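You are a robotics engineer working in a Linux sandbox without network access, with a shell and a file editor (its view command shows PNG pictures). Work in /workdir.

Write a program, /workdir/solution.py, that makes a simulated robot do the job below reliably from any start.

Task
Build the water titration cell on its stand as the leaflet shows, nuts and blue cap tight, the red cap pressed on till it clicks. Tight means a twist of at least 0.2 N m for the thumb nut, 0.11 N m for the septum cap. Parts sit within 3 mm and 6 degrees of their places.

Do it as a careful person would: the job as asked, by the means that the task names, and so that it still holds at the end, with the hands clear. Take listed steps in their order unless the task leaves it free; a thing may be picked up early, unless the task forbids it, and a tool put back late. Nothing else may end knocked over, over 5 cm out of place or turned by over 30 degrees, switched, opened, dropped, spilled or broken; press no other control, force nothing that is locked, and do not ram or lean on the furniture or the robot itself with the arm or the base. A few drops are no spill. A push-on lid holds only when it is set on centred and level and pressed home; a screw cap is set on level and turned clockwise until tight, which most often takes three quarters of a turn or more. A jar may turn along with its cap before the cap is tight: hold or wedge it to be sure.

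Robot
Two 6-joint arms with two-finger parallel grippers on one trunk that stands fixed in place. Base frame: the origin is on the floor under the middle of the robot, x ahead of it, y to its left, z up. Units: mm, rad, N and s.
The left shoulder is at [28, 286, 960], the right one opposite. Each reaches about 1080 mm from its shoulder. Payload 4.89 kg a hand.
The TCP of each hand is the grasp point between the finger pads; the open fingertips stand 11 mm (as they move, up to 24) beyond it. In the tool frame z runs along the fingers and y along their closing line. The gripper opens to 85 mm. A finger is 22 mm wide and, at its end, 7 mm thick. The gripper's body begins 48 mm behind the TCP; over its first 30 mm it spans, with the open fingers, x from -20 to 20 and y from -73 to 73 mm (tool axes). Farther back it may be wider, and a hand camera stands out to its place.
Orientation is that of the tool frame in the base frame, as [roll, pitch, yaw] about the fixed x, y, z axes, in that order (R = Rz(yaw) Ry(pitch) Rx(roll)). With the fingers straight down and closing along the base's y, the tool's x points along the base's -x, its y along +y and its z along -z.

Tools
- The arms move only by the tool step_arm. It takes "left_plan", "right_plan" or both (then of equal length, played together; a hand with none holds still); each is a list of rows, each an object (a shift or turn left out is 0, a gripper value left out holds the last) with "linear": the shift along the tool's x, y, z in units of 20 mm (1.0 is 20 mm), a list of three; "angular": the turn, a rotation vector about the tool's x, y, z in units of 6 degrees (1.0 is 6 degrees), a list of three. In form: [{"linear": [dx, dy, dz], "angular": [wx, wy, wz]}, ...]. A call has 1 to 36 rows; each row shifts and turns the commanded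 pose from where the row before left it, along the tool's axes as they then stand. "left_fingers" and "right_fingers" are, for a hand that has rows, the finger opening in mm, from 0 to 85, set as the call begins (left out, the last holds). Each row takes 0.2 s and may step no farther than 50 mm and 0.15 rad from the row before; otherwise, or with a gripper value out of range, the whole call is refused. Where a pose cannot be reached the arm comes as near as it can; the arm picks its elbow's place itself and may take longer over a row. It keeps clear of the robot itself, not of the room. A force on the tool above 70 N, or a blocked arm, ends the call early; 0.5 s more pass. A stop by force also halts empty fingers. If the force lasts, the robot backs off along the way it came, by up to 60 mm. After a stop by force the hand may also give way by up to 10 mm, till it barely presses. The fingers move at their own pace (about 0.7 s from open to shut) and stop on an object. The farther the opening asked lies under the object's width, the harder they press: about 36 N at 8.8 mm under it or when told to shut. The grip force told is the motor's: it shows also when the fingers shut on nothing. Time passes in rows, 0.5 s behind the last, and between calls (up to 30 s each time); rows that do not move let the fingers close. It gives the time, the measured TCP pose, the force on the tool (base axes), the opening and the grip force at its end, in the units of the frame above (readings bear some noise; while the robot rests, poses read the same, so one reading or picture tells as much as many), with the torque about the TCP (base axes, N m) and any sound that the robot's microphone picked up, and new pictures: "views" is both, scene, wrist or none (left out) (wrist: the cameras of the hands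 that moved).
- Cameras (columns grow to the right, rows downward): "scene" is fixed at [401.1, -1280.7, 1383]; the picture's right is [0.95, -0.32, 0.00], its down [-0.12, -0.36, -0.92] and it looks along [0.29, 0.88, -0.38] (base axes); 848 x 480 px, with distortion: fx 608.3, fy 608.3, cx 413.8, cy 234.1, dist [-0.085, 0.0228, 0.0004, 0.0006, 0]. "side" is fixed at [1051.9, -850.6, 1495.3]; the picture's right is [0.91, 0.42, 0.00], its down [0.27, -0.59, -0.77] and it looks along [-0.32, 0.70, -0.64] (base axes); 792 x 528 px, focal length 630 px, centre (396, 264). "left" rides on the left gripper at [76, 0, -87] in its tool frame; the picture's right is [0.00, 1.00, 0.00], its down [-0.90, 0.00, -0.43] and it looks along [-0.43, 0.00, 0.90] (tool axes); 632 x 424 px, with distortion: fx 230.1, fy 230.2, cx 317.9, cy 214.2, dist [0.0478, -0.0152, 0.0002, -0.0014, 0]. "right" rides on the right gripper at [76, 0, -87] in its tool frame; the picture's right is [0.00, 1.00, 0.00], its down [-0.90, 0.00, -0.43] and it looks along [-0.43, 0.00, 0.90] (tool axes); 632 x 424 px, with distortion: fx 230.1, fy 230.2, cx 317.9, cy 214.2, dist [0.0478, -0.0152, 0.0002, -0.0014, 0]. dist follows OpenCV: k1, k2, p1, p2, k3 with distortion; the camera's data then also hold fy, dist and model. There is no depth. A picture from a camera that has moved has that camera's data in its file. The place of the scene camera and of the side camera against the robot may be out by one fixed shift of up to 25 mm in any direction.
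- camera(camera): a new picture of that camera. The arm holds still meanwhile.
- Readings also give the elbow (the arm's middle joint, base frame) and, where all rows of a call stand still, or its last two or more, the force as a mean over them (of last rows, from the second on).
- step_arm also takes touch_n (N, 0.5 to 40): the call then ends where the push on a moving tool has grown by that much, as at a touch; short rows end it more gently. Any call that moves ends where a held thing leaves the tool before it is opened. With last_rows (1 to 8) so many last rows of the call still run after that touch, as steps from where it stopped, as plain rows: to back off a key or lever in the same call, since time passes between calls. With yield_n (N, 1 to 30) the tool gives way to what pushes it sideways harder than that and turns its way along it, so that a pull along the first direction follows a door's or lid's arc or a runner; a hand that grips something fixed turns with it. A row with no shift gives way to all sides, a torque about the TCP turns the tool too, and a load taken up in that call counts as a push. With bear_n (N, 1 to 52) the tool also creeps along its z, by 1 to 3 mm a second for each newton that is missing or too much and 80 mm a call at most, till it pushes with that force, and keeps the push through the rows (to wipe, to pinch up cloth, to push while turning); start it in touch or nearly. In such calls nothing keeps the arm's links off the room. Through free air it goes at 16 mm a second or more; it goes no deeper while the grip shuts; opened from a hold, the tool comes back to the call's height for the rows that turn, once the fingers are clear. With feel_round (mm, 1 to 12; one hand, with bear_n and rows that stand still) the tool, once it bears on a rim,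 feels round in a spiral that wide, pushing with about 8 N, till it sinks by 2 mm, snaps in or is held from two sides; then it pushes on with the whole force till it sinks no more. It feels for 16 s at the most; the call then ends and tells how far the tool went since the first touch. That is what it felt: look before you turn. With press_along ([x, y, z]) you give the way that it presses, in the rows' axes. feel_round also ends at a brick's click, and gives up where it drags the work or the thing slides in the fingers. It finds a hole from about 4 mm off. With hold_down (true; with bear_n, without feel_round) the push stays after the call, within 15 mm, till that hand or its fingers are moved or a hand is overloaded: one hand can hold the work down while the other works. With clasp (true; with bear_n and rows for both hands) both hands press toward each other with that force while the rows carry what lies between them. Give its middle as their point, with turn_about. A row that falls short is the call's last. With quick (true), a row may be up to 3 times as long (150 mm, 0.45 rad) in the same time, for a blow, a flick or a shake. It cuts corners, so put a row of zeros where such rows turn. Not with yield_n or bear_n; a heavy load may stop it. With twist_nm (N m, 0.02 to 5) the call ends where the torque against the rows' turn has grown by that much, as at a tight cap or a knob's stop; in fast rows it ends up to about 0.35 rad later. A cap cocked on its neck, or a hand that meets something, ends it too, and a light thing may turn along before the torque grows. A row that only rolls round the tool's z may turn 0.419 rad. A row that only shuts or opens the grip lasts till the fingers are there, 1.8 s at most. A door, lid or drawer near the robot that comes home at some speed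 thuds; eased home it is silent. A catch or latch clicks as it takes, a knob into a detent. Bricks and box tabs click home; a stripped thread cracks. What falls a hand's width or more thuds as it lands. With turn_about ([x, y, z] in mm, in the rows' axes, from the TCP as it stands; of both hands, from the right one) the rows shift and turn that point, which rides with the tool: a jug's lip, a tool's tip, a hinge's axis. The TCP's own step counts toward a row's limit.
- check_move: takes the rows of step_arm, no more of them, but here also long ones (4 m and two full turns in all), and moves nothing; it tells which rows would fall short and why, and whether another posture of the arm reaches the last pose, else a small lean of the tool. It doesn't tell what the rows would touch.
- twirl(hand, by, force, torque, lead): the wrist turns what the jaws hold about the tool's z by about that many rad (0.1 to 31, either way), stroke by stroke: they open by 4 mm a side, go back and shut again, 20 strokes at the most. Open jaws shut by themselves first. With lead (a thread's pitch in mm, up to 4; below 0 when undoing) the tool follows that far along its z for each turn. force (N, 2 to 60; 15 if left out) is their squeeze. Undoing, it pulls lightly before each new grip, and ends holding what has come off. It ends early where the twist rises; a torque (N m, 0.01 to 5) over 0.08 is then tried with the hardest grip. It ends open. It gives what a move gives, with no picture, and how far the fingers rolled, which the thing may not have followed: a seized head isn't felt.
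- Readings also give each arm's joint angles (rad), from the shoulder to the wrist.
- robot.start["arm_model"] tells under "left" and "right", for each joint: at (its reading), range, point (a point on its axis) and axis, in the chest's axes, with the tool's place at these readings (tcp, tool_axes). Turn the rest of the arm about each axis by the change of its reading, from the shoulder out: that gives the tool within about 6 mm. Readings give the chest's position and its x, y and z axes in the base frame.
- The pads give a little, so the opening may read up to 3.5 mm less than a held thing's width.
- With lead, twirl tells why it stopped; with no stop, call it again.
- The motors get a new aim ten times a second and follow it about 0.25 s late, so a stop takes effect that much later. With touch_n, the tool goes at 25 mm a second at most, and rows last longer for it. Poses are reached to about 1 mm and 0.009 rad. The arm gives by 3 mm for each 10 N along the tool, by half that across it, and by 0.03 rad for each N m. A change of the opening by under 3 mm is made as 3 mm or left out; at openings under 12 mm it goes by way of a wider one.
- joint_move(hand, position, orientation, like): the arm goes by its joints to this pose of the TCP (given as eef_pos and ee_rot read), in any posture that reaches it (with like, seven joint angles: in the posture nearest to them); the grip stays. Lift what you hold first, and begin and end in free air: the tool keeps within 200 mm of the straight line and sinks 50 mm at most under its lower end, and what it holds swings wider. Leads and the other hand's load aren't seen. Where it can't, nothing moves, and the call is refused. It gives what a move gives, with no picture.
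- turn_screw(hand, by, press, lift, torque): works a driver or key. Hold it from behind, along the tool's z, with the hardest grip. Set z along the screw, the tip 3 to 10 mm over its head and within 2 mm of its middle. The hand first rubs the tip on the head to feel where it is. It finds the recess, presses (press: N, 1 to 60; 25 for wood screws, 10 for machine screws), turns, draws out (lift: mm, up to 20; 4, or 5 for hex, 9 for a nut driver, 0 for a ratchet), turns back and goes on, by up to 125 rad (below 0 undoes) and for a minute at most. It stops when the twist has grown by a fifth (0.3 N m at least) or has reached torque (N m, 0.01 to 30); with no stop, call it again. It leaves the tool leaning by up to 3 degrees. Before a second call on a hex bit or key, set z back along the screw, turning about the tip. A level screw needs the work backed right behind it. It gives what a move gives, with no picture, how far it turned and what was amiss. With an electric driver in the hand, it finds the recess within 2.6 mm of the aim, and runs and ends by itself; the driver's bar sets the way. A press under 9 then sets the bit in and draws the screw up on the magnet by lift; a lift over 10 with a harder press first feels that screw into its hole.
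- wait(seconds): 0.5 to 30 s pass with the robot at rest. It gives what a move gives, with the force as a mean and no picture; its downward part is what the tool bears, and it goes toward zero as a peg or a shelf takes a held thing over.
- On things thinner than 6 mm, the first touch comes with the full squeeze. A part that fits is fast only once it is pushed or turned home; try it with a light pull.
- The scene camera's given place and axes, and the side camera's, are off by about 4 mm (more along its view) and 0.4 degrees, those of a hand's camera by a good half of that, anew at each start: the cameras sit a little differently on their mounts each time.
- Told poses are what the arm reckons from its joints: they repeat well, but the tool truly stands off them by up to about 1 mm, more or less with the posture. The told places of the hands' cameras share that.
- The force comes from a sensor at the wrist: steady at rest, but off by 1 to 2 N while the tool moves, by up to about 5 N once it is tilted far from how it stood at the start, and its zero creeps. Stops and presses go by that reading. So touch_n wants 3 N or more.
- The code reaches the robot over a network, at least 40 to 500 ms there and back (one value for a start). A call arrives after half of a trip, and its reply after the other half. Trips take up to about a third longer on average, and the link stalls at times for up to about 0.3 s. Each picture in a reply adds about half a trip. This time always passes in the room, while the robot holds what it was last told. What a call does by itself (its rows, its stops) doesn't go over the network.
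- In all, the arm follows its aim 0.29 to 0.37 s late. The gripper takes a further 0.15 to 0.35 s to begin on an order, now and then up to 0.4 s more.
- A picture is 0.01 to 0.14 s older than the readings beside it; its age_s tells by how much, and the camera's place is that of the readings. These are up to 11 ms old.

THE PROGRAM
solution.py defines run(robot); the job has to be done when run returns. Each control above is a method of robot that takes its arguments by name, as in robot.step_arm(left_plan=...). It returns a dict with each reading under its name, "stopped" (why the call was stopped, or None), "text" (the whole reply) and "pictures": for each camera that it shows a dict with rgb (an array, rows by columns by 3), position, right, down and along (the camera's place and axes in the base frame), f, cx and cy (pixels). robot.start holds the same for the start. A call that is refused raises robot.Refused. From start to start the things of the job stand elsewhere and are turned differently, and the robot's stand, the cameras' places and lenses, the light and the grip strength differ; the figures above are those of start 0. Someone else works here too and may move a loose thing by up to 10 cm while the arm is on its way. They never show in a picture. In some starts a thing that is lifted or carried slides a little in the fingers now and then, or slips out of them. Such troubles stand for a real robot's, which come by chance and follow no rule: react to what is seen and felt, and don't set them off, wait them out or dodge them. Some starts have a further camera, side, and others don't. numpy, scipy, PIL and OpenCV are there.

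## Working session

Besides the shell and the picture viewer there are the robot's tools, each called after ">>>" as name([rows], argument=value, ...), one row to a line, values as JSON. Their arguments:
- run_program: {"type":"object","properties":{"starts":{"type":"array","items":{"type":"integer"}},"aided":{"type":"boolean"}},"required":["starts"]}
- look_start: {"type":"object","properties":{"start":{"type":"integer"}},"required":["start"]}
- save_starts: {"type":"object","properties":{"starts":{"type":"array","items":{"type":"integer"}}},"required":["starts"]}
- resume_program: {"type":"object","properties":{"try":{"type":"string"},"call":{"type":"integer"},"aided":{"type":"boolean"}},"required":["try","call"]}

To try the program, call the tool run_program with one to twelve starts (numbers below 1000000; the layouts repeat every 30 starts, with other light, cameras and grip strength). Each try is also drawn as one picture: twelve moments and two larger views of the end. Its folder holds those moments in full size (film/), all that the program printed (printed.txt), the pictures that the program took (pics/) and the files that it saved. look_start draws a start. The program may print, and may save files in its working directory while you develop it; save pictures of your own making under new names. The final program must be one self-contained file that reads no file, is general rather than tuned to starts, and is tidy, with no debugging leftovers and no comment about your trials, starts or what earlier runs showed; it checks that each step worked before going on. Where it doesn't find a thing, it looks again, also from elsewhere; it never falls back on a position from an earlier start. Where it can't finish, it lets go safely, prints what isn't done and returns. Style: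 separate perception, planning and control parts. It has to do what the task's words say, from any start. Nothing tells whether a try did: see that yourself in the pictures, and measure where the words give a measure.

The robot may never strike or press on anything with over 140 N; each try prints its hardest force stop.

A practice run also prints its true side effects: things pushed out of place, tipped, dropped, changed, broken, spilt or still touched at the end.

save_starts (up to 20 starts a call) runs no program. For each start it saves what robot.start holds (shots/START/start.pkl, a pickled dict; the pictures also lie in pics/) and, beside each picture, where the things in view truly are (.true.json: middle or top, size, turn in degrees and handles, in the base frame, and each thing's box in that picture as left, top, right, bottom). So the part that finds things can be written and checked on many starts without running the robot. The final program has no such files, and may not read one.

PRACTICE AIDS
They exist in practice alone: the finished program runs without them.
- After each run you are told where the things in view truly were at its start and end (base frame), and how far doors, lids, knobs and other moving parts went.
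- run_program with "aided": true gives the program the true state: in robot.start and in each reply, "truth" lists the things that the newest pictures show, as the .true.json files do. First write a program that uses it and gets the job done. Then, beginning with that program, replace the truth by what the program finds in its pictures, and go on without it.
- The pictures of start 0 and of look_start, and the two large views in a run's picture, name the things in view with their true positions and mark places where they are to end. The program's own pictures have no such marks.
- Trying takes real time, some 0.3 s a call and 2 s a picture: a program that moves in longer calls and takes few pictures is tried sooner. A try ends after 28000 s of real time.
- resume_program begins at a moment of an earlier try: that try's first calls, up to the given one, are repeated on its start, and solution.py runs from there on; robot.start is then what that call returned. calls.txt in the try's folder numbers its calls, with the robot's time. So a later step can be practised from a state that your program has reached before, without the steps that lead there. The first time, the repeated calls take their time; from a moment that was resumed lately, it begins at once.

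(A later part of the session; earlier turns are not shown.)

```bash
cd /workdir/w && cat src/00_head.py src/15_things.py src/40_arm.py src/50_job.py
```

```text
"""Builds the water titration cell on its stand, in the order of the leaflet.

The file has five parts: the shapes of the things, perception, planning, control, and the job itself.
Units are mm, rad, N and s; poses are 4 x 4 matrices in the base frame unless said otherwise.
"""
import collections
import contextlib
import copy
import functools
import itertools
import re

import cv2
import numpy as np
from scipy.ndimage import maximum_filter
from scipy.spatial import ConvexHull
from scipy.spatial.distance import cdist
from scipy.spatial.transform import Rotation

HANDS = ('left', 'right')
BENCH = 740.0
UP = np.array([0.0, 0.0, 1.0])
DEG = np.pi / 180


def turn(axis, angle):
    return Rotation.from_rotvec(np.asarray(axis, float) * angle).as_matrix()


def rot_x(a):
    c, s = np.cos(a), np.sin(a)
    return np.array([[1, 0, 0], [0, c, -s], [0, s, c]])


def rot_y(a):
    c, s = np.cos(a), np.sin(a)
    return np.array([[c, 0, s], [0, 1, 0], [-s, 0, c]])


def rot_z(a):
    c, s = np.cos(a), np.sin(a)
    return np.array([[c, -s, 0], [s, c, 0], [0, 0, 1]])


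def pose(place=(0, 0, 0), axes=None):
    T = np.eye(4)
    T[:3, 3] = place
    if axes is not None:
        T[:3, :3] = axes
    return T


def inverse(T):
    return pose(-T[:3, :3].T @ T[:3, 3], T[:3, :3].T)


def apply(T, points):
    return np.asarray(points, float) @ T[:3, :3].T + T[:3, 3]


def shifted(T, by):
    return pose(T[:3, 3] + by, T[:3, :3])


def turned(T, axes, about):
    """T after the rotation `axes` about the point `about`."""
    return pose(about + axes @ (T[:3, 3] - about), axes @ T[:3, :3])


def unit(v):
    return v / np.maximum(np.linalg.norm(v, axis=-1, keepdims=True), 1e-9)


def heading(T):
    return np.arctan2(T[1, 0], T[0, 0])


def angle_between(a, b):
    return float(np.arccos(np.clip(unit(a) @ unit(b), -1, 1)))


def apart(A, B):
    """Level distance between two poses."""
    return float(np.linalg.norm(A[:2, 3] - B[:2, 3]))


def circle(n):
    a = np.arange(n) * 2 * np.pi / n
    return np.stack([np.cos(a), np.sin(a), 0 * a], 1)


def rounded_outline(*discs):
    points = np.vstack([circle(48)[:, :2] * radius + (x, y) for x, y, radius in discs])
    return points[ConvexHull(points).vertices]


# The stand's frame has x from the left post to the right one and y to the back; the cover's is the same.
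POSTS = [(-72.0, 30.0), (72.0, 30.0)]
PORTS = {'generator': (-20.5, 20.5), 'bush': (20.5, 20.5), 'septum': (-20.5, -20.5), 'stopper': (20.5, -20.5)}
COLLARS = [('generator', 15, 11), ('bush', 11.8, 8), ('septum', 9.2, 5.5), ('stopper', 10.2, 6.4)]
HOLES = [(-66, 24, 11.2), (-46, -24, 8.3), (-21, 24, 6.8), (0, -24, 6.8), (23, 24, 4.6), (46, -24, 5.6), (69, 24, 3.4)]

SHAPES = {
    'stand': Shape(Slab.box(-95, 95, -70, 70, 0, 25), Slab.box(-112.5, 112.5, -57, 57, 0, 3, edges=''),
                   *[Tube(5.5, 3, 8, at=(x, y), edges='') for x in (-104, 104) for y in (-46.5, 46.5)],
                   Tube(36, 25, 38, 30),
                   *[Tube(7, 25, 110, at=at, edges='ts') for at in POSTS],
                   *[Tube(4, 110, 134, at=at, edges='s') for at in POSTS],
                   *[Tube(3, 134, 135, at=at, edges='t') for at in POSTS], spacing=4),
    'stud': Shape(Tube(4, 0, 24, edges='s'), Tube(3, 24, 25, edges='t')),
    'leaflet': Shape(Slab.box(-210, 210, 0, 297, -2, 0), spacing=8),
    'holder': Shape(Slab.box(-92, 92, -48, 48, 0, 30),
                    *[Tube(r, 29.9, 30, at=(x, y), edges='t', clear=True) for x, y, r in HOLES], spacing=4),
    'cell': Shape(Tube(27.5, 0, 28, 24.5, clear=True, edges='i'), Tube(24.5, 0, 4.5, clear=True, edges='t'),
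                  Tube(34, 28, 33, 28, clear=True, edges=''), Tube(41, 33, 42, 34, clear=True, edges=''),
                  Tube(46.5, 42, 81, 43.5, clear=True, edges='ib'), Tube(54, 73, 77, 46.5, clear=True, edges='tj'),
                  spacing=4),
    'seal ring': Shape(Tube(55, 0, 8, 48, colour='orange')),
    'stirrer': Shape(Tube(4.5, 1.5, 23.5, colour='white', edges='s'), Tube(3, 0, 25, edges='tb')),
    'cover': Shape(Slab(rounded_outline((0, 0, 56), *[(x, y, 14.5) for x, y in POSTS]), 0, 10, colour='white'),
                   *[Tube(outer, 10, 24, bore + 0.8, at=PORTS[port], edges='t') for port, outer, bore in COLLARS],
                   *[Tube(bore, 23.1, 23.2, at=PORTS[port], edges='t', clear=True) for port, _, bore in COLLARS],
                   *[Tube(4.6, 9.9, 10, at=at, edges='t', clear=True) for at in POSTS], spacing=4),
    'nut': Shape(Tube(9, 0, 3, 4.2, edges='bjs'), Tube(12.5, 3, 15, 4.2, colour='metal', edges='tbis')),
    'septum': Shape(Tube(5, 0, 6), Tube(8.5, 6, 14, colour='pink')),
    'blue cap': Shape(Tube(14, 0, 19.5, 9, colour='blue', edges='tbjs'), Tube(9.2, 17, 19.5, 4, edges='i')),
    'stopper': Shape(Tube(6.1, 0, 12, 3, colour='purple', edges='bjs'),
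                     Tube(9.5, 12, 22, 3, colour='purple', edges='tbis')),
    'bush': Shape(Tube(7.6, 0, 14, 4.5, colour='black', edges='bjs'),
                  Tube(11, 14, 24, 4.5, colour='black', edges='tbis')),
    'drain': Shape(Tube(2.5, 0, 70), Tube(6, 70, 88, colour='yellow')),
    'indicator': Shape(Tube(4, 0, 70), Tube(7, 70, 96, colour='green'), Tube(3.5, 96, 101)),
    'generator': Shape(Tube(10.5, 0, 62, clear=True), Tube(14, 62, 86, 7.5, colour='blue')),
    'drying tube': Shape(Tube(7, 0, 16), Tube(11, 16, 62),
                         Tube(11, 22, 55.5, 10.9, colour='tan', edges='tb', clear=True), Tube(8.5, 62, 70)),
    'red cap': Shape(Tube(11.5, 0, 8, 8.7, colour='red', edges='bjs'), Tube(11.5, 8, 13, colour='red', edges='ts')),
}


# Where a part is gripped: its width there, the stretch along its axis, how far to either side of the axis
# the fingertips have to stay above that stretch once the part is in place, the gripped spot seen from above,
# and how far the middle of the fingertips may be from that spot.
Grip = collections.namedtuple('Grip', 'width low high ledge at aside', defaults=(11, (0, 0), 16))
GRIPS = {
    'cell': Grip(11.5, 62, 81, 11, (0, 48.3)),
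    'seal ring': Grip(7.5, 3, 8, 11, (0, 51.3)),
    'stirrer': Grip(9, 0, 25),
    'cover': Grip(30, 11.5, 24, 20, PORTS['generator'], 2),
    'nut': Grip(25.5, 2.5, 15, 20),
    'septum': Grip(17, 7.2, 14, 4),
    'blue cap': Grip(28, 10, 19.5, 20),
    'stopper': Grip(19, 13.3, 22, 4),
    'bush': Grip(22, 15.3, 24, 5),
    'drain': Grip(12, 72, 88, 8),
    'indicator': Grip(14, 73, 96, 8),
    'generator': Grip(28, 66, 86, 8),
    'drying tube': Grip(22, 38, 62, 0),
    'red cap': Grip(23, 2, 13, 0),
}
SPARE_GRIPS = {'drying tube': Grip(22, 16, 34), 'generator': Grip(21, 25, 48), 'indicator': Grip(8, 35, 57)}
RODS = ('drain', 'indicator')
CANNOT_STAND = ('stirrer', *RODS)
HARDEST_PUSH = 58

# The leaflet's steps: the part, what it goes on, its place in the stand's frame, how far it slides in on the way there
# and how far short of it the hand may be stopped; the push that then sends it home; the twist that makes it tight,
# with its thread's pitch; and how far above its place it has to be let go.
Step = collections.namedtuple('Step', 'kind host place entry short push twist pitch drop', defaults=(0,) * 4)
STEPS = [
    Step('cell', 'stand', pose((0, 0, 25)), 13, 4),
    Step('seal ring', 'cell', pose((0, 0, 102)), 4, 3, drop=2),
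    Step('stirrer', 'cell', pose((-12.5, 0, 34), rot_y(np.pi / 2)), 0, 8, drop=32),
    Step('cover', 'stand', pose((0, 0, 110)), 25, 3),
    *[Step('nut', 'stud', pose((*post, 120)), 15, 10.5, twist=0.33, pitch=1.25) for post in POSTS],
    Step('septum', 'cover', pose((*PORTS['septum'], 128)), 6, 3.5, push=20),
    Step('blue cap', 'septum', pose((*PORTS['septum'], 126.3)), 16, 10.5, twist=0.22, pitch=2.7),
    Step('stopper', 'cover', pose((*PORTS['stopper'], 122)), 12, 9.5, push=50),
    Step('bush', 'cover', pose((*PORTS['bush'], 120)), 14, 11.5, push=50),
    Step('drain', 'stopper', pose((*PORTS['stopper'], 74)), 70, 15, push=25),
    Step('indicator', 'bush', pose((*PORTS['bush'], 76)), 68, 15, push=25),
    Step('generator', 'cover', pose((*PORTS['generator'], 74.3)), 60, 15, push=25),
    Step('drying tube', 'generator', pose((*PORTS['generator'], 142)), 18, 14, push=25),
    Step('red cap', 'drying tube', pose((*PORTS['generator'], 204)), 8, 5.5, push=50),
]


def finger_tip(opening):
    """How far the fingertips stand beyond the TCP."""
    return float(np.interp(opening, [0, 12, 25, 40, 60, 72, 85], [24.2, 24.6, 24.0, 22.7, 19.2, 15.8, 10.9]))


def pad_shape(opening, thickness=7.2):
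    """Both finger pads, in the tool frame after a quarter turn about its x."""
    tip = finger_tip(opening)
    outline = rounded_outline((6, tip - 5, 5), (-6, tip - 5, 5), (10.5, tip - 37, 0.5), (-10.5, tip - 37, 0.5))
    return Shape(*[Slab(outline, low, low + thickness, edges='tb') for low in (opening / 2, -opening / 2 - thickness)])


def lowest_tip(axes, opening=0):
    """The point between the fingertips that touches a level face, in the tool frame."""
    lean = np.clip(-axes[2, 0], -0.9, 0.9)
    corner = np.array([6 * np.clip(lean / 0.05, -1, 1), 0, finger_tip(opening) - 5])
    return corner + 5 * np.array([lean, 0, np.sqrt(1 - lean ** 2)])


@functools.lru_cache(64)
def hand_boxes(opening):
    """The hand as boxes in the tool frame: their poses and half sizes. The two pads come first."""
    y, z = opening / 2, finger_tip(opening)
    crank = np.interp(opening, [10, 40, 85], [60, 63, 66]), np.interp(opening, [10, 40, 85], [-65, -72, -87])
    links = [((y + 3.75, z - 33.75), (y + 3.75, z - 3.75), 3.75, 11), ((y + 10.5, z - 42), (y + 10.5, z - 9.5), 3.5, 8),
             ((y + 8, z - 45), (y + 26, z - 51), 6, 13.5), ((y + 7.7, z - 44.5), (13, -78), 6.5, 20),
             ((y + 26, z - 51), crank, 6, 13.5)]
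    boxes = []
    for a, b, thick, wide in links:
        for side in (1, -1):
            a3, b3 = np.array([0, side * a[0], a[1]]), np.array([0, side * b[0], b[1]])
            along = b3 - a3
            boxes.append((pose((a3 + b3) / 2, rot_x(np.arctan2(-along[1], along[2]))),
                          (wide, thick, np.linalg.norm(along) / 2 + thick)))
    for x, z, half in ((0, -56, (20, 28, 8)), (0, -83, (20, 56, 20)), (0, -150, (38, 38, 50)),
                       (-44, -102, (12, 18, 20)), (85, -101, (18, 22, 17)), (53, -118, (17, 10, 13))):
        boxes.append((pose((x, 0, z)), half))
    return np.array([T for T, _ in boxes]), np.array([half for _, half in boxes], float)


CUBE = np.array(list(itertools.product((-1, 1), repeat=3)))


@functools.lru_cache(64)
def hand_corners(opening):
    return np.array([apply(T, CUBE * half) for T, half in zip(*hand_boxes(opening))])


# ======================================================================================================
# Control
# ======================================================================================================

class Trouble(Exception):
    """A step did not go as planned."""


class Arm:
    """One arm with its gripper and camera. `aim` follows the pose that the robot was last told."""

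    GIVE = np.array([0.2, 0.2, 0.35])  # mm per N along the tool's axes

    def __init__(self, robot, hand):
        self.robot, self.hand = robot, hand
        self.camera, self.pads = Camera(), None
        self.take(robot.start)
        self.aim = self.pose
        self.from_camera = inverse(camera_pose(robot.start['pictures'][hand])) @ self.pose
        self.clicked = False

    def take(self, reply):
        self.reply = reply
        self.pose = pose(reply[self.hand + '_eef_pos'],
                         Rotation.from_euler('xyz', reply[self.hand + '_ee_rot']).as_matrix())
        self.opening = reply[self.hand + '_grip_width']
        self.force = np.array(reply.get(self.hand + '_mean force', reply[self.hand + '_wrist_force']), float)
        self.torque = np.array(reply[self.hand + '_torque'], float)

    def play(self, poses, still=0, fingers=None, **options):
        """Runs through the poses, one row each if they are close enough; returns why it was stopped, or None."""
        poses = [T for A, B in zip([self.aim] + poses, poses) for T in between(A, B, 48, 0.145)]
        poses += [poses[-1] if poses else self.aim] * still
        if fingers is not None:
            options[self.hand + '_fingers'] = float(np.clip(fingers, 0, 85))
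        for first in range(0, len(poses), 36):
            part = poses[first:first + 36]
            steps = [untwist(inverse(A) @ B) for A, B in zip([self.aim] + part, part)]
            rows = [{'linear': (s[:3] / 20).tolist(), 'angular': (s[3:] / (6 * DEG)).tolist()} for s in steps]
            try:
                self.take(self.robot.step_arm(**{self.hand + '_plan': rows}, **options))
            except self.robot.Refused as refusal:
                raise Trouble(f'a move was refused: {refusal}') from refusal
            self.clicked |= bool(re.search('heard:.*(click|snap)', self.reply['text']))
            self.aim = part[-1]
            trace(self, options)
            if self.reply['stopped']:
                self.aim = self.pose
                return self.reply['stopped']
        return None

    def line(self, goal, step, **options):
        return self.play(between(self.aim, goal, step, 0.13), **options)

    def follow(self, poses, **options):
        """A move through free air. If the arm falls a little short, it is sent on to the last pose."""
        goal = poses[-1]
        for _ in range(3):
            stopped = self.play(poses, still=2, **options)
            short = np.linalg.norm(self.pose[:3, 3] - goal[:3, 3])
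            self.aim = self.pose
            if stopped or short > 40:
                raise Trouble(f'the {self.hand} arm did not get through: {stopped or "it fell short"}')
            if short < 3:
                return
            poses = between(self.aim, goal, 5, 0.05)

    def rise(self, by):
        """Straight up, as far as the arm reaches."""
        self.follow([within_reach(self.hand, T) for T in between(self.aim, shifted(self.aim, UP * by), 12, 1)])

    def settle(self, goal, within=0.5):
        """A short, careful move through free air, corrected till the measured pose is the goal."""
        for _ in range(2):
            off = untwist(inverse(self.pose) @ goal)
            if np.linalg.norm(off[:3]) < within and np.linalg.norm(off[3:]) < 0.007:
                return
            if self.line(self.aim @ inverse(self.pose) @ goal, 5, still=1, touch_n=6):
                raise Trouble(f'the {self.hand} hand met something')
        if np.linalg.norm(self.pose[:3, 3] - goal[:3, 3]) > 3:
            self.aim = self.pose
            raise Trouble(f'the {self.hand} arm does not reach')

    def lower(self, height, step=5.0, touch=4):
        """Straight down to this height of the TCP. Returns whether a touch stopped it: twice, to rule out noise."""
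        for _ in range(5):
            before = self.pose[2, 3]
            if not self.line(shifted(self.aim, UP * (height - before)), step, touch_n=touch):
                return False
            if before - self.pose[2, 3] < 1.5:
                break
            step = 1.5 if self.pose[2, 3] - height < 20 else step
        return True

    def give(self, force):
        """How far the arm gives under a force."""
        axes = self.pose[:3, :3]
        return axes @ (self.GIVE * (force @ axes))

    def torque_about(self, point):
        """The torque on the tool about the upright through a point."""
        return self.torque[2] + np.cross(self.pose[:3, 3] - point, self.force)[2] / 1000

    def feel_round(self, width, force):
        """Feels for a hole under the held part, and pushes the part in."""
        self.play([], still=2, feel_round=width, bear_n=force, press_along=(-UP @ self.aim[:3, :3]).tolist())
        self.aim = self.pose

    def push(self, force, zero, floor):
        """From a touch, pushes straight down with this force, but no deeper than the height `floor`."""
        for _ in range(8):
            missing = UP * force - (self.force - zero)
            if missing[2] < 0.1 * force or self.pose[2, 3] < floor:
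                break
            missing *= min(1, 25 / missing[2])
            if self.line(shifted(self.aim, -self.give(missing)), 1.5, still=3):
                break

    def ease(self, zero):
        """Takes the load off the hand without moving it."""
        self.line(shifted(self.aim, self.give(self.force - zero)), 3)

    def jaws(self, opening):
        self.play([], still=4, fingers=opening)
        if opening and self.opening < opening - 2:
            self.play([], still=5)

    def look(self):
        picture = self.robot.camera(camera=self.hand)['pictures'][self.hand]
        self.pose = camera_pose(picture) @ self.from_camera
        view = HandView(picture, self.camera, self.pose, self.opening)
        if self.pads is None:
            self.pads = calibrate_by_pads(view)
            view = HandView(picture, self.camera, self.pose, self.opening)
        keep(self, picture)
        return view


# ======================================================================================================
# The job
# ======================================================================================================

# Where the camera is held to look over the bench: x and y in the stand's frame, and its turn in degrees.
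SURVEY = [(-400, -170, 0), (-370, 10, 25), (-150, 0, -25), (-140, -180, 0),
          (110, -180, 0), (120, 0, 25), (340, 10, -25), (360, -170, 0)]
SECOND_SURVEY = [(460, -90, 30), (420, 60, 0), (240, -100, -20), (230, 40, 10), (0, -160, 30),
                 (-240, 40, -10), (-260, -100, 20), (-440, 60, 0), (-470, -90, -30)]
TRIES = 6


class Bench:
    """The two arms at the bench: moving about and looking. One arm works while the other rests."""

    def __init__(self, robot):
        self.robot = robot
        self.arms = {hand: Arm(robot, hand) for hand in HANDS}
        self.scene = Scene()
        self.busy = None  # the hand that works

    def room(self, arm, *but):
        return Room(self.scene.clouds(*but) + [resting_cloud(other_hand(arm.hand))])

    def travel(self, arm, goal, opening=None, part=None):
        """Goes over everything to the goal, with a part in the hand or else with the jaws set to `opening`."""
        load = apply(inverse(arm.pose), part.cloud) if part else None
        trip = self.room(arm, part), arm.hand, arm.aim, goal, max(round(arm.opening), opening or 0), load
        way = part and low_route(*trip)
        if part and not way: log('   no low route')  # dev
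        way = way or route(*trip)
        if way is None:
            raise Trouble(f'the {arm.hand} arm has no way to get there')
        arm.follow(way, fingers=opening)

    def withdraw(self):
        """Brings the working arm to rest."""
        arm = self.arms[self.busy]
        if np.linalg.norm(untwist(inverse(arm.pose) @ resting(arm.hand))[:3]) > 20:
            self.travel(arm, resting(arm.hand))

    def use(self, hand):
        if self.busy != hand:
            self.busy = other_hand(hand)
            self.withdraw()
            self.busy = hand
        return self.arms[hand]

    def look_from(self, eye, yaw):
        """A picture from about this place, or from higher up if there is no room, by the hand that suits best."""
        axes = leaning(heading(self.scene.stand.pose) + np.pi / 2 + yaw, 0)
        wanted = pose(eye - axes @ CAMERA[:3, 3], axes)
        goals = {hand: within_reach(hand, wanted) for hand in HANDS}
        hand = min(HANDS, key=lambda hand: apart(goals[hand], wanted) + 0.1 * np.linalg.norm(eye - shoulder(hand))
                   + 1e4 * (joints(hand, goals[hand]) is None))
        arm = self.use(hand)
        room, goal = self.room(arm), goals[hand]
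        while room.gap(hand, goal, 85) < 15 and goal[2, 3] < BENCH + 330:
            goal = within_reach(hand, shifted(goal, UP * 15))
        self.travel(arm, goal, 85)
        return arm.look()

    def look_over(self, spots, height):
        return [self.look_from(apply(self.scene.stand.pose, (x, y, height)), yaw * DEG) for x, y, yaw in spots]

    def find_stand(self):
        """Looks from high above wherever the fixed cameras suggest the stand, and then all along the bench."""
        scene = self.scene
        fixed = [View(picture, Camera()) for name, picture in self.robot.start['pictures'].items() if name not in HANDS]
        area = pose((720, -150, BENCH)), (-430, -750), (430, 750)
        suggested = [found for view in fixed for found in search('stand', [view], area)]
        suggested = [T for _, T in sorted(suggested, key=lambda found: -found[0])]
        for T in suggested + [pose((760, y, BENCH), rot_z(-np.pi / 2)) for y in (0, -280, 280, -560)]:
            scene.stand.pose = T
            view = self.look_from(apply(T, (0, -130, 400)), 0)
            if scene.locate(scene.stand, [view], around(T[:3, 3], 200)):
                return
        raise Trouble('the stand cannot be found')

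    def survey(self):
        scene = self.scene
        self.find_stand()
        scene.leaflet.pose = scene.stand.pose @ pose((0, 220, 0), rot_x(64 * DEG))
        views = self.look_over(SURVEY, 305)
        scene.leaflet.pose = None
        scene.locate(scene.stand, views, around(scene.stand.pose[:3, 3], 90))
        scene.leaflet.pose = find_leaflet(views, scene.stand.pose)
        for thing in (scene.holder, *scene.parts):
            scene.locate(thing, views)
        if any(thing.pose is None for thing in (scene.holder, *scene.parts)):
            views += self.look_over(SECOND_SURVEY, 320)
            for thing in (scene.holder, *scene.parts):
                thing.sure = thing.sure or scene.locate(thing, views)
        self.calibrate(views)

    def look_closely(self, point):
        """Pictures of a point from three sides, from as low as the things round it allow."""
        ahead = heading(self.scene.stand.pose) + np.pi / 2
        return [self.look_from(point + rot_z(ahead + yaw) @ (25, 0, 0) + UP * 175, yaw) for yaw in (-0.9, 0, 0.9)]

    def find(self, part):
        """Looks for a part round where it last was, then all over the bench, then from other places.

        Whatever may be the part is examined from close by.
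        """
        scene, last, views = self.scene, part.pose, []
        part.pose, examined = None, []
        rounds = [(SURVEY, 320, None), (SECOND_SURVEY, 320, None)]
        if last is not None:
            x, y, _ = apply(inverse(scene.stand.pose), apply(last, part.shape.middle))
            spots = [(x + dx, min(y, 30) + dy, yaw) for dx, dy, yaw in ((60, -60, 20), (0, 30, 0), (-60, -60, -20))]
            rounds.insert(0, (spots, 300, around(last[:3, 3], 200)))
        for spots, height, area in rounds:
            views += self.look_over(spots, height)
            scene.review(views)
            enough = len(examined) + 3
            for match, T in scene.candidates(part, views, area, True):
                point = apply(T, part.shape.middle)
                if match < 0.25 or len(examined) == enough:
                    break
                if all(np.linalg.norm(point - other) > 20 for _, _, other in examined):
                    views += self.look_closely(point) if part.shape.small else []
                    found = scene.candidates(part, views, around(point, 30 + part.shape.extent), True)
                    examined.append((*(found[0] if found else (0, T)), point))
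                    if examined[-1][0] > 0.47:
                        return scene.note(part, examined[-1][1])
        match, T, _ = max(examined, key=lambda item: item[0], default=(0, None, None))
        if match < 0.3:
            raise Trouble(f'the {part.kind} cannot be found')
        return scene.note(part, T)

    def calibrate(self, views):
        """Corrects the hand cameras by how the things and the finger pads appear from different places."""
        things = self.scene.things(self.scene.leaflet)
        for arm in [arm for arm in self.arms.values() if arm.pads] * 2:
            items = [(thing.shape, thing.pose, nearest_views(views, thing.middle, 4), resting_doubt(thing))
                     for thing in things]
            poses = fit(items + [arm.pads], (2, 1.5), self.scene.others(), arm.camera)
            for thing, T in zip(things, poses):
                thing.pose = T
```

```bash
cd /workdir/w && cat src/25_find.py
```

```text
# Where a thing is searched by an outline rather than by its colour: the outline's level and the grid's cell.
OUTLINES = {'stand': (38, 2.5), 'holder': (30, 3), 'cover': (10, 3), 'cell': (77, 2), 'seal ring': (8, 2),
            'nut': (15, 1.5)}
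USUAL_TILT = {'stopper': 180, 'bush': 180, 'drying tube': 90, 'stirrer': 90}  # at most, for a part that has not fallen
IN_HOLDER = {'septum': (46, -24, 24), 'drain': (69, 24, 4), 'indicator': (23, 24, 4)}
LYING_TILTS = {'stopper': (74, 90), 'bush': (76, 90), 'septum': (60, 90),
               'generator': (87,), 'drain': (87,), 'indicator': (87,)}
LYING = (5, 5, 0.1, 0.05, 0.05, 0.25)
PERCHED = (5, 5, 4, 0.25, 0.25, 0.25)
LEANING = (5, 5, 0, 0.04, 0.04, 0)


def is_round(kind):
    return kind not in ('stand', 'leaflet', 'holder', 'cover')


def is_lying(T):
    return abs(T[2, 2]) < 0.7


def is_in_holder(kind, T):
    return kind in IN_HOLDER and T[2, 2] > 0.98 and abs(T[2, 3] - BENCH - IN_HOLDER[kind][2]) < 2


def resting_doubt(thing):
    """The doubt about the pose of a thing at rest."""
    if thing.perched:
        return PERCHED
    if is_lying(thing.pose):
        return LYING
    return LEANING if thing.kind in RODS else ON_BENCH if is_round(thing.kind) else FLAT


def on_bench(shape, axes):
    """The pose in which a shape with these axes touches the bench, with its middle above the origin."""
    return pose(-axes @ shape.middle * (1, 1, 0) + UP * (BENCH - (shape.cloud @ axes[2]).min()), axes)


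def postures(kind):
    """The ways in which a part may rest: for each, its poses at the origin and the doubt about them."""
    shape = SHAPES[kind]
    if kind in IN_HOLDER:
        yield [pose(UP * (BENCH + IN_HOLDER[kind][2]))], LEANING if kind in RODS else ON_BENCH
    if kind not in CANNOT_STAND:
        yield [on_bench(shape, np.eye(3))], ON_BENCH
        yield [on_bench(shape, rot_x(np.pi))], ON_BENCH
    yaws = np.arange(0, 360, 20 if shape.height < 50 else 8) * DEG
    for tilt in LYING_TILTS.get(kind, (90,)):
        yield [on_bench(shape, rot_z(yaw) @ rot_y(tilt * DEG)) for yaw in yaws], LYING


def reversed_pose(shape, T):
    """The pose of a part that rests in the same place, the other way round."""
    if is_lying(T):
        return turned(T, rot_z(np.pi), apply(T, shape.paint.mean(0)))
    return turned(T, rot_x(np.pi), apply(T, shape.middle))


def settled(shape, poses, views, doubt, others):
    """The best fit near these poses."""
    shifts = level_shifts(10.5 if is_lying(poses[0]) and shape.height > 50 else 4.5, 1.5)
    _, T = best_of(shape, poses, views, shifts, others)
    return refine(shape, T, views, doubt, reaches=(3, 2, 1.5), others=others)


def chart_for(area, cell, others, perched):
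    """A chart of an area, and where on it a thing may be: on the free bench, or else perched on a wide thing."""
    chart = Chart(*area, cell)
    wide = [perched and 20 < shape.radius < 200 for shape, _ in others]
    possible = chart.vacant(itertools.compress(others, np.logical_not(wide)))
    if perched:
        chart.drape(itertools.compress(others, wide))
        possible &= chart.points[..., 2] > BENCH + 1
    return chart, possible


def guesses_by_outline(kind, views, area, others, perched):
    """Likely places of a thing in an area of the bench: for each, some poses to try and the doubt about them."""
    level, cell = OUTLINES[kind]
    chart, possible = chart_for(area, cell, others, perched)
    yaws = [0.0] if is_round(kind) or kind == 'stand' else np.arange(0, 360, 4) * DEG
    score, yaw = chart.outlines(views, *SHAPES[kind].outline(level), yaws)
    for k in chart.peaks(score * possible, 10 if kind == 'nut' else 4, 0.1):
        turns = {'stand': np.arange(-175, 0, 4) * DEG, 'holder': (yaw[k], yaw[k] + np.pi)}.get(kind, [yaw[k]])
        yield [pose(chart.points[k], rot_z(a)) for a in turns], ON_BENCH if is_round(kind) else FLAT
        if kind == 'nut':
            yield [pose(chart.points[k] + UP * level, rot_x(np.pi))], ON_BENCH


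def guesses_by_colour(kind, views, area, others, perched):
    shape = SHAPES[kind]
    chart, possible = chart_for(area, 2.5, others, perched)
    for poses, doubt in postures(kind):
        spots = [apply(T, shape.paint.mean(0)) for T in poses]
        level = spots[0][2] - BENCH
        in_holder = level > 30 and kind in IN_HOLDER and not perched
        score = chart.blobs(views, shape.colour, level, shape.radius) * (1 if in_holder else possible)
        for k in chart.peaks(score, 5 if shape.colour in HUES else 14, 0.05):
            yield [shifted(T, chart.points[k] - (spot[0], spot[1], BENCH)) for T, spot in zip(poses, spots)], doubt


def guesses_in_holder(kind, views, area, others, perched):
    for shape, T in others:
        if shape is SHAPES['holder'] and not perched:
            yield [T @ pose(IN_HOLDER[kind])], LEANING if kind in RODS else ON_BENCH


def overlaps(shape, T, others):
    """Whether a small part at T would stick in another small one that is loose."""
    middle = apply(T, shape.middle)[None]
    return any(cdist(middle, apply(P, other.cloud)).min() < 0.7 * min(shape.radius, shape.height / 2)
               for other, P in others if shape.small and other.small and P[2, 3] < BENCH + 50)


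def nearest_views(views, point, count=3):
    """The closest of the views that show a point."""
    showing = [view for view in views if view.shows(view.project(point + circle(6) * 12)).sum() > 3]
    return sorted(showing, key=lambda view: np.linalg.norm(view.eye - point))[:count]


def search(kind, views, area, others=(), fallen=False):
    """The poses of what looks like this thing in an area of the bench, the likeliest first, with their likeness.

    A part that may have fallen is also looked for on top of the others.
    """
    shape, guesses, found = SHAPES[kind], [], []
    for perched in (False, True) if fallen else (False,):
        for guess in ([guesses_by_outline] * (kind in OUTLINES) + [guesses_by_colour] * shape.small
                      + [guesses_in_holder] * (kind in IN_HOLDER)):
            guesses += [(poses, PERCHED if perched else doubt)
                        for poses, doubt in guess(kind, views, area, others, perched)]
    for poses, doubt in guesses:
        near = nearest_views(views, apply(poses[0], shape.middle), 4)
        if near:
            T = settled(shape, poses, near, doubt, others)
            match = likeness(shape, T, near, others)
            if is_lying(T) and match > 0.15:
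                rival = settled(shape, [reversed_pose(shape, T)], near, doubt, others)
                if clearer(shape, T, rival, near, others) > 0:
                    T, match = rival, likeness(shape, rival, near, others)
            unusual = not fallen and angle_between(T[:3, 2], UP) / DEG > USUAL_TILT.get(kind, 0) + 30
            if not overlaps(shape, T, others):
                found.append((match - 0.12 * unusual - 0.04 * (doubt is PERCHED), T))
    return sorted(found, key=lambda item: -item[0])


def find_closely(thing, expected, view, others):
    """The pose of a thing in one close picture, and whether it rests in another way than expected."""
    shape, doubt = thing.shape, resting_doubt(thing)
    seen = refine(shape, expected, [view], doubt, others=others)
    reversible = shape.small and thing.kind not in CANNOT_STAND and not is_in_holder(thing.kind, seen)
    rivals = [[reversed_pose(shape, seen)]] * reversible
    if is_lying(seen):
        centre = apply(seen, shape.paint.mean(0))
        rivals.append([turned(seen, rot_z(a * DEG), centre) for a in range(30, 331, 15) if abs(a - 180) > 20])
    for poses in rivals:
        rival = settled(shape, poses, [view], doubt, others)
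        log('   rival', round(clearer(shape, seen, rival, [view], others), 2))
        if clearer(shape, seen, rival, [view], others) > (0.045 if is_lying(seen) else 0.025):
            return rival, True
    return seen, False


def find_leaflet(views, stand):
    """The leaflet leans behind the stand."""
    shape, axes = SHAPES['leaflet'], stand[:3, :3]
    poses = [stand @ pose((0, 220, 0), rot_z(yaw * DEG) @ rot_x(64 * DEG)) for yaw in range(-14, 15, 2)]
    views = nearest_views(views, apply(stand, (0, 200, 0)), 4)
    T = best_of(shape, poses, views, np.outer(np.arange(-60, 61, 2), axes[:, 1]))[1]
    T = best_of(shape, [T], views, np.outer(np.arange(-160, 161, 2), T[:3, 0]))[1]
    return refine(shape, T, views, FLAT)


def calibrate_by_pads(view):
    """Corrects a hand camera's mount by where the finger pads appear. Returns the pads as an item to fit."""
    pads, (view, frame) = pad_shape(view.opening), view.with_fingers()
    shifts = np.array(list(itertools.product(np.arange(-9, 9.1, 0.75), repeat=3)))[::2]
    shift = best_of(pads, [frame], [view], shifts)[1][:3, 3] - frame[:3, 3]
    view.camera.mount = view.camera.mount @ pose(-shift @ view.frame[:3, :3])
    item = (pads, frame, [view], np.zeros(6))
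    fit([item], (3, 2, 1.5), camera=view.camera)
    return item


def find_in_hand(shape, T, view):
    """The pose of a held, upright part that is expected at T. It may have slid or swung.

    One picture hardly tells how far off a small part is, so that is only believed on strong evidence.
    """
    view, frame = view.with_fingers()
    fingers = [(pad_shape(view.opening, 13), frame)]
    axes = np.column_stack([unit(np.cross(view.tool[:3, 1], UP)), view.tool[:3, 1], UP])
    pivot = apply(view.tool, (0, 0, finger_tip(view.opening) - 6))
    wide, lean = shape.radius > 30, 0.03 * (shape.extent > 30)
    swings = [turned(T, turn(axes[:, 1], a * DEG), pivot) for a in range(-15, 16, 3)]
    swings += [turned(T, rot_z(a * DEG), pivot) for a in range(-16, 17, 2) if wide]
    slides = np.array([axes @ (x, 0, z) for x in range(-8, 9) for z in range(-10, 3)])
    doubt = (1, 0.5, 1 * wide, lean, lean, lean)
    tries = [refine(shape, start, [view], doubt, others=fingers, axes=axes, reaches=(4, 2.5, 1.5, 1.5))
             for start in (T, best_of(shape, swings, [view], slides, fingers)[1])]
    scores = [likeness(shape, P, [view], fingers) for P in tries]
    log('   in hand', [((apply(P, shape.middle) - apply(T, shape.middle)) @ axes).round(1) for P in tries], [(untwist(P @ inverse(T))[3:] @ axes / DEG).round(1) for P in tries], np.round(scores, 2))
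    log_truth(shape, T, axes)
    return tries[int(scores[1] > scores[0] + (0.06 if wide else 0.26))]


def find_tip_and_bore(shape, T, place, step, view):
    """The pose of a held rod, which may have swung between the pads, and its place.

    They are told by its round tip and by the bore, which are lighter and darker than the face round the bore.
    A tip that does not show against that face is taken to have swung away from the camera.
    """
    radius, mouth, across = shape.pieces[0].outer, apply(place, UP * step.entry), view.tool[:3, 1]
    T = shifted(T, across * (across @ (view.tool - T)[:3, 3]))
    tip, pivot = apply(T, UP * radius), apply(view.tool, (0, 0, finger_tip(view.opening) - 6))
    across = across * np.sign(np.cross(UP, across) @ (view.eye - tip))
    toward, light = np.cross(UP, across), view.rgb.min(2)
    face = np.median(view.read(light, view.project(mouth + 7 * circle(16))))

    def on_face(points):
        sight = points - view.eye
        landing = view.eye + sight * (mouth[2] - view.eye[2]) / sight[..., 2:]
        return np.linalg.norm(landing - mouth, axis=-1) < SHAPES[step.host].radius - 1.8

    def strongest_rim(image, centre, reach, outward, radius, behind=()):
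        grid = itertools.product(*(np.arange(-r, r, 0.15) for r in reach))
        shifts = np.array([x * toward + y * across for x, y in grid])
        rim = [(np.cos(a) * outward + np.sin(a) * across, 0) for a in np.linspace(-1.4, 1.4, 11)]
        normals, back = map(np.array, zip(*rim, *itertools.product((across, -across), behind)))
        inner, outer = (centre + shifts[:, None] + r * normals - np.outer(back, outward)
                        for r in (radius - 0.9, radius + 0.9))
        drop = view.read(image, view.project(inner)) - view.read(image, view.project(outer))
        contrast = (drop * on_face(inner)).mean(1)
        log('   rim', (shifts[contrast.argmax()] @ np.column_stack([toward, across])).round(1), round(contrast.max()), round(face))
        return shifts[contrast.argmax()], contrast.max() > 14

    bore, seen = strongest_rim(-np.minimum(light, face), mouth, (2.5, 2.5), toward, radius + 0.5)
    place, mouth = shifted(place, bore * seen), mouth + bore * seen
    outward = np.cross(across, unit(tip - view.eye))
    off, seen = strongest_rim(np.clip(light, face, face + 90), tip, (12, 4.5), outward, radius, (2, 4))
    off = off if seen else -5 * toward
    T = turned(T, turn(across, off @ toward / np.linalg.norm(tip - pivot)), pivot)
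    return shifted(T, off @ across * across), place


def find_place(scene, step, view):
    """A step's place, measured first by the stand or the cover and then by what the part goes on."""
    base = scene['cover'] if scene['cover'].fitted else scene.stand
    marks = [(base.shape, base.pose, FLAT, scene.others(base))]
    if step.host == 'stud':
        stud = scene.stand.pose @ pose((*step.place[:2, 3], 110))
        marks.append((SHAPES['stud'], stud, ON_BENCH, scene.others(scene.stand)))
    elif step.host not in (base.kind, 'cell'):
        host = scene[step.host]
        marks.append((host.shape, host.pose, ON_BENCH, scene.others(host)))
    correction = np.eye(4)
    for (shape, T, doubt, others), reaches in zip(marks, ((5, 3, 2, 1.5), (3, 2, 1.5))):
        found = refine(shape, correction @ T, [view], doubt, others=others, reaches=reaches)
        match = edge_match(shape, found, [view], others=others)
        if shape is SHAPES['cover']:
            rival = settled(shape, [T], [view], doubt, others)
            found = rival if edge_match(shape, rival, [view], others=others) > match + 0.05 else found
        if match > 0.25:
            correction = found @ inverse(T)
        log('   mark', ((correction @ scene.stand.pose @ step.place)[:2, 3] - (scene.stand.pose @ step.place)[:2, 3]), round(heading(found @ inverse(T)) / DEG, 2), round(match, 2))
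    return correction @ scene.place_of(step)


def find_at(scene, part, place, view):
    """The pose of a part that was let go at a place, and its likeness. The stirrer may have rolled,
    and the seal ring may ride on the cell's lip.
    """
    shape, others = part.shape, scene.others(part)
    starts, reach, doubt = [[place]], 4.5, resting_doubt(part)
    if part.kind == 'stirrer':
        starts = [[turned(place, rot_z(a * DEG), apply(place, shape.middle)) for a in range(0, 180, 15)]]
        reach, doubt = 18, FLAT
    elif part.kind == 'seal ring':
        starts, doubt = [[shifted(place, UP * z)] for z in (0, 2, 4)], FREE
    shifts = level_shifts(reach, 1.5)
    shifts = shifts[np.linalg.norm(shifts, axis=1) <= reach]
    tries = [best_of(shape, poses, [view], shifts, others)[1] for poses in starts]
    tries = [refine(shape, T, [view], doubt, others=others, reaches=(3, 2, 1.5, 1.5)) for T in tries]
    return max(((T, likeness(shape, T, [view], others)) for T in tries), key=lambda found: found[1])


class Thing:
    def __init__(self, kind, T=None):
        self.kind, self.shape, self.pose = kind, SHAPES[kind], T
        self.sure, self.fitted, self.perched = False, False, False
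        self.in_hand, self.taken = None, None  # while it is held: its pose in the tool frame, and the transfer

    @property
    def middle(self):
        return apply(self.pose, self.shape.middle)

    @property
    def cloud(self):
        return apply(self.pose, self.shape.cloud)


class Scene:
    """Where everything is thought to be. The parts are listed in the order in which they are told apart."""

    WORK_AREA = ((-570, -243), (570, 270))
    BACK_ROW = Slab.box(-650, 650, 295, 420, 0, 260).surface(20)

    def __init__(self):
        self.stand, self.leaflet, self.holder = Thing('stand'), Thing('leaflet'), Thing('holder')
        self.parts = [Thing(kind) for kind in (
            'cover', 'cell', 'seal ring', 'generator', 'blue cap', 'red cap', 'indicator', 'drain', 'septum',
            'stopper', 'drying tube', 'nut', 'nut', 'bush', 'stirrer')]

    def __getitem__(self, kind):
        return next(part for part in self.parts if part.kind == kind)

    def part_for(self, step):
        return next(part for part in self.parts if part.kind == step.kind and not part.fitted)

    def fitted_count(self):
        return sum(part.fitted for part in self.parts)

    def place_of(self, step):
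        return self.stand.pose @ step.place

    def supports(self, part):
        """The things that hold a part above the bench."""
        if part.cloud[:, 2].min() < BENCH + 2:
            return []
        return [thing for thing in self.things(part) if cdist(thing.cloud, part.cloud).min() < 5]

    def before(self, step):
        """The scene as it will be when this step is due."""
        scene = copy.copy(self)
        scene.parts = [copy.copy(part) for part in self.parts]
        for earlier in itertools.takewhile(lambda other: other is not step, STEPS[self.fitted_count():]):
            part = scene.part_for(earlier)
            part.pose, part.fitted = self.place_of(earlier), True
        return scene

    def things(self, *but):
        return [thing for thing in (self.stand, self.leaflet, self.holder, *self.parts)
                if thing.pose is not None and thing not in but]

    def others(self, *but):
        return [(thing.shape, thing.pose) for thing in self.things(*but)]

    def clouds(self, *but):
        return [thing.cloud for thing in self.things(*but)] + [apply(self.stand.pose, self.BACK_ROW)]

    def candidates(self, thing, views, area=None, fallen=False):
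        """What looks like a thing in the views: likeness and pose, the best first."""
        found = search(thing.kind, views, area or (self.stand.pose, *self.WORK_AREA), self.others(thing), fallen)
        log('   locate', thing.kind, [(round(float(m), 2), apply(T, thing.shape.middle).round(), T[2, 2].round(1)) for m, T in found[:2]])
        return found

    def locate(self, thing, views, area=None, least=0.3):
        """Searches the views for a thing, and notes its pose if it is there."""
        found = self.candidates(thing, views, area)
        if found and found[0][0] > least:
            self.note(thing, found[0][1])
            return True
        return False

    def note(self, thing, T):
        thing.pose, thing.sure = T, True
        thing.perched = bool(self.supports(thing)) and not is_in_holder(thing.kind, T)

    def review(self, views):
        """Searches anew for the loose things that these views do not show where they were."""
        for thing in self.things(self.stand, self.leaflet):
            near = nearest_views(views, thing.middle)
            if len(near) > 1 and not thing.fitted and likeness(thing.shape, thing.pose, near, self.others(thing)) < 0.1:
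                thing.sure = self.locate(thing, views, around(thing.middle, 140), 0.4)


def around(point, reach):
    """A square area of the bench."""
    return pose(point), (-reach, -reach), (reach, reach)
```

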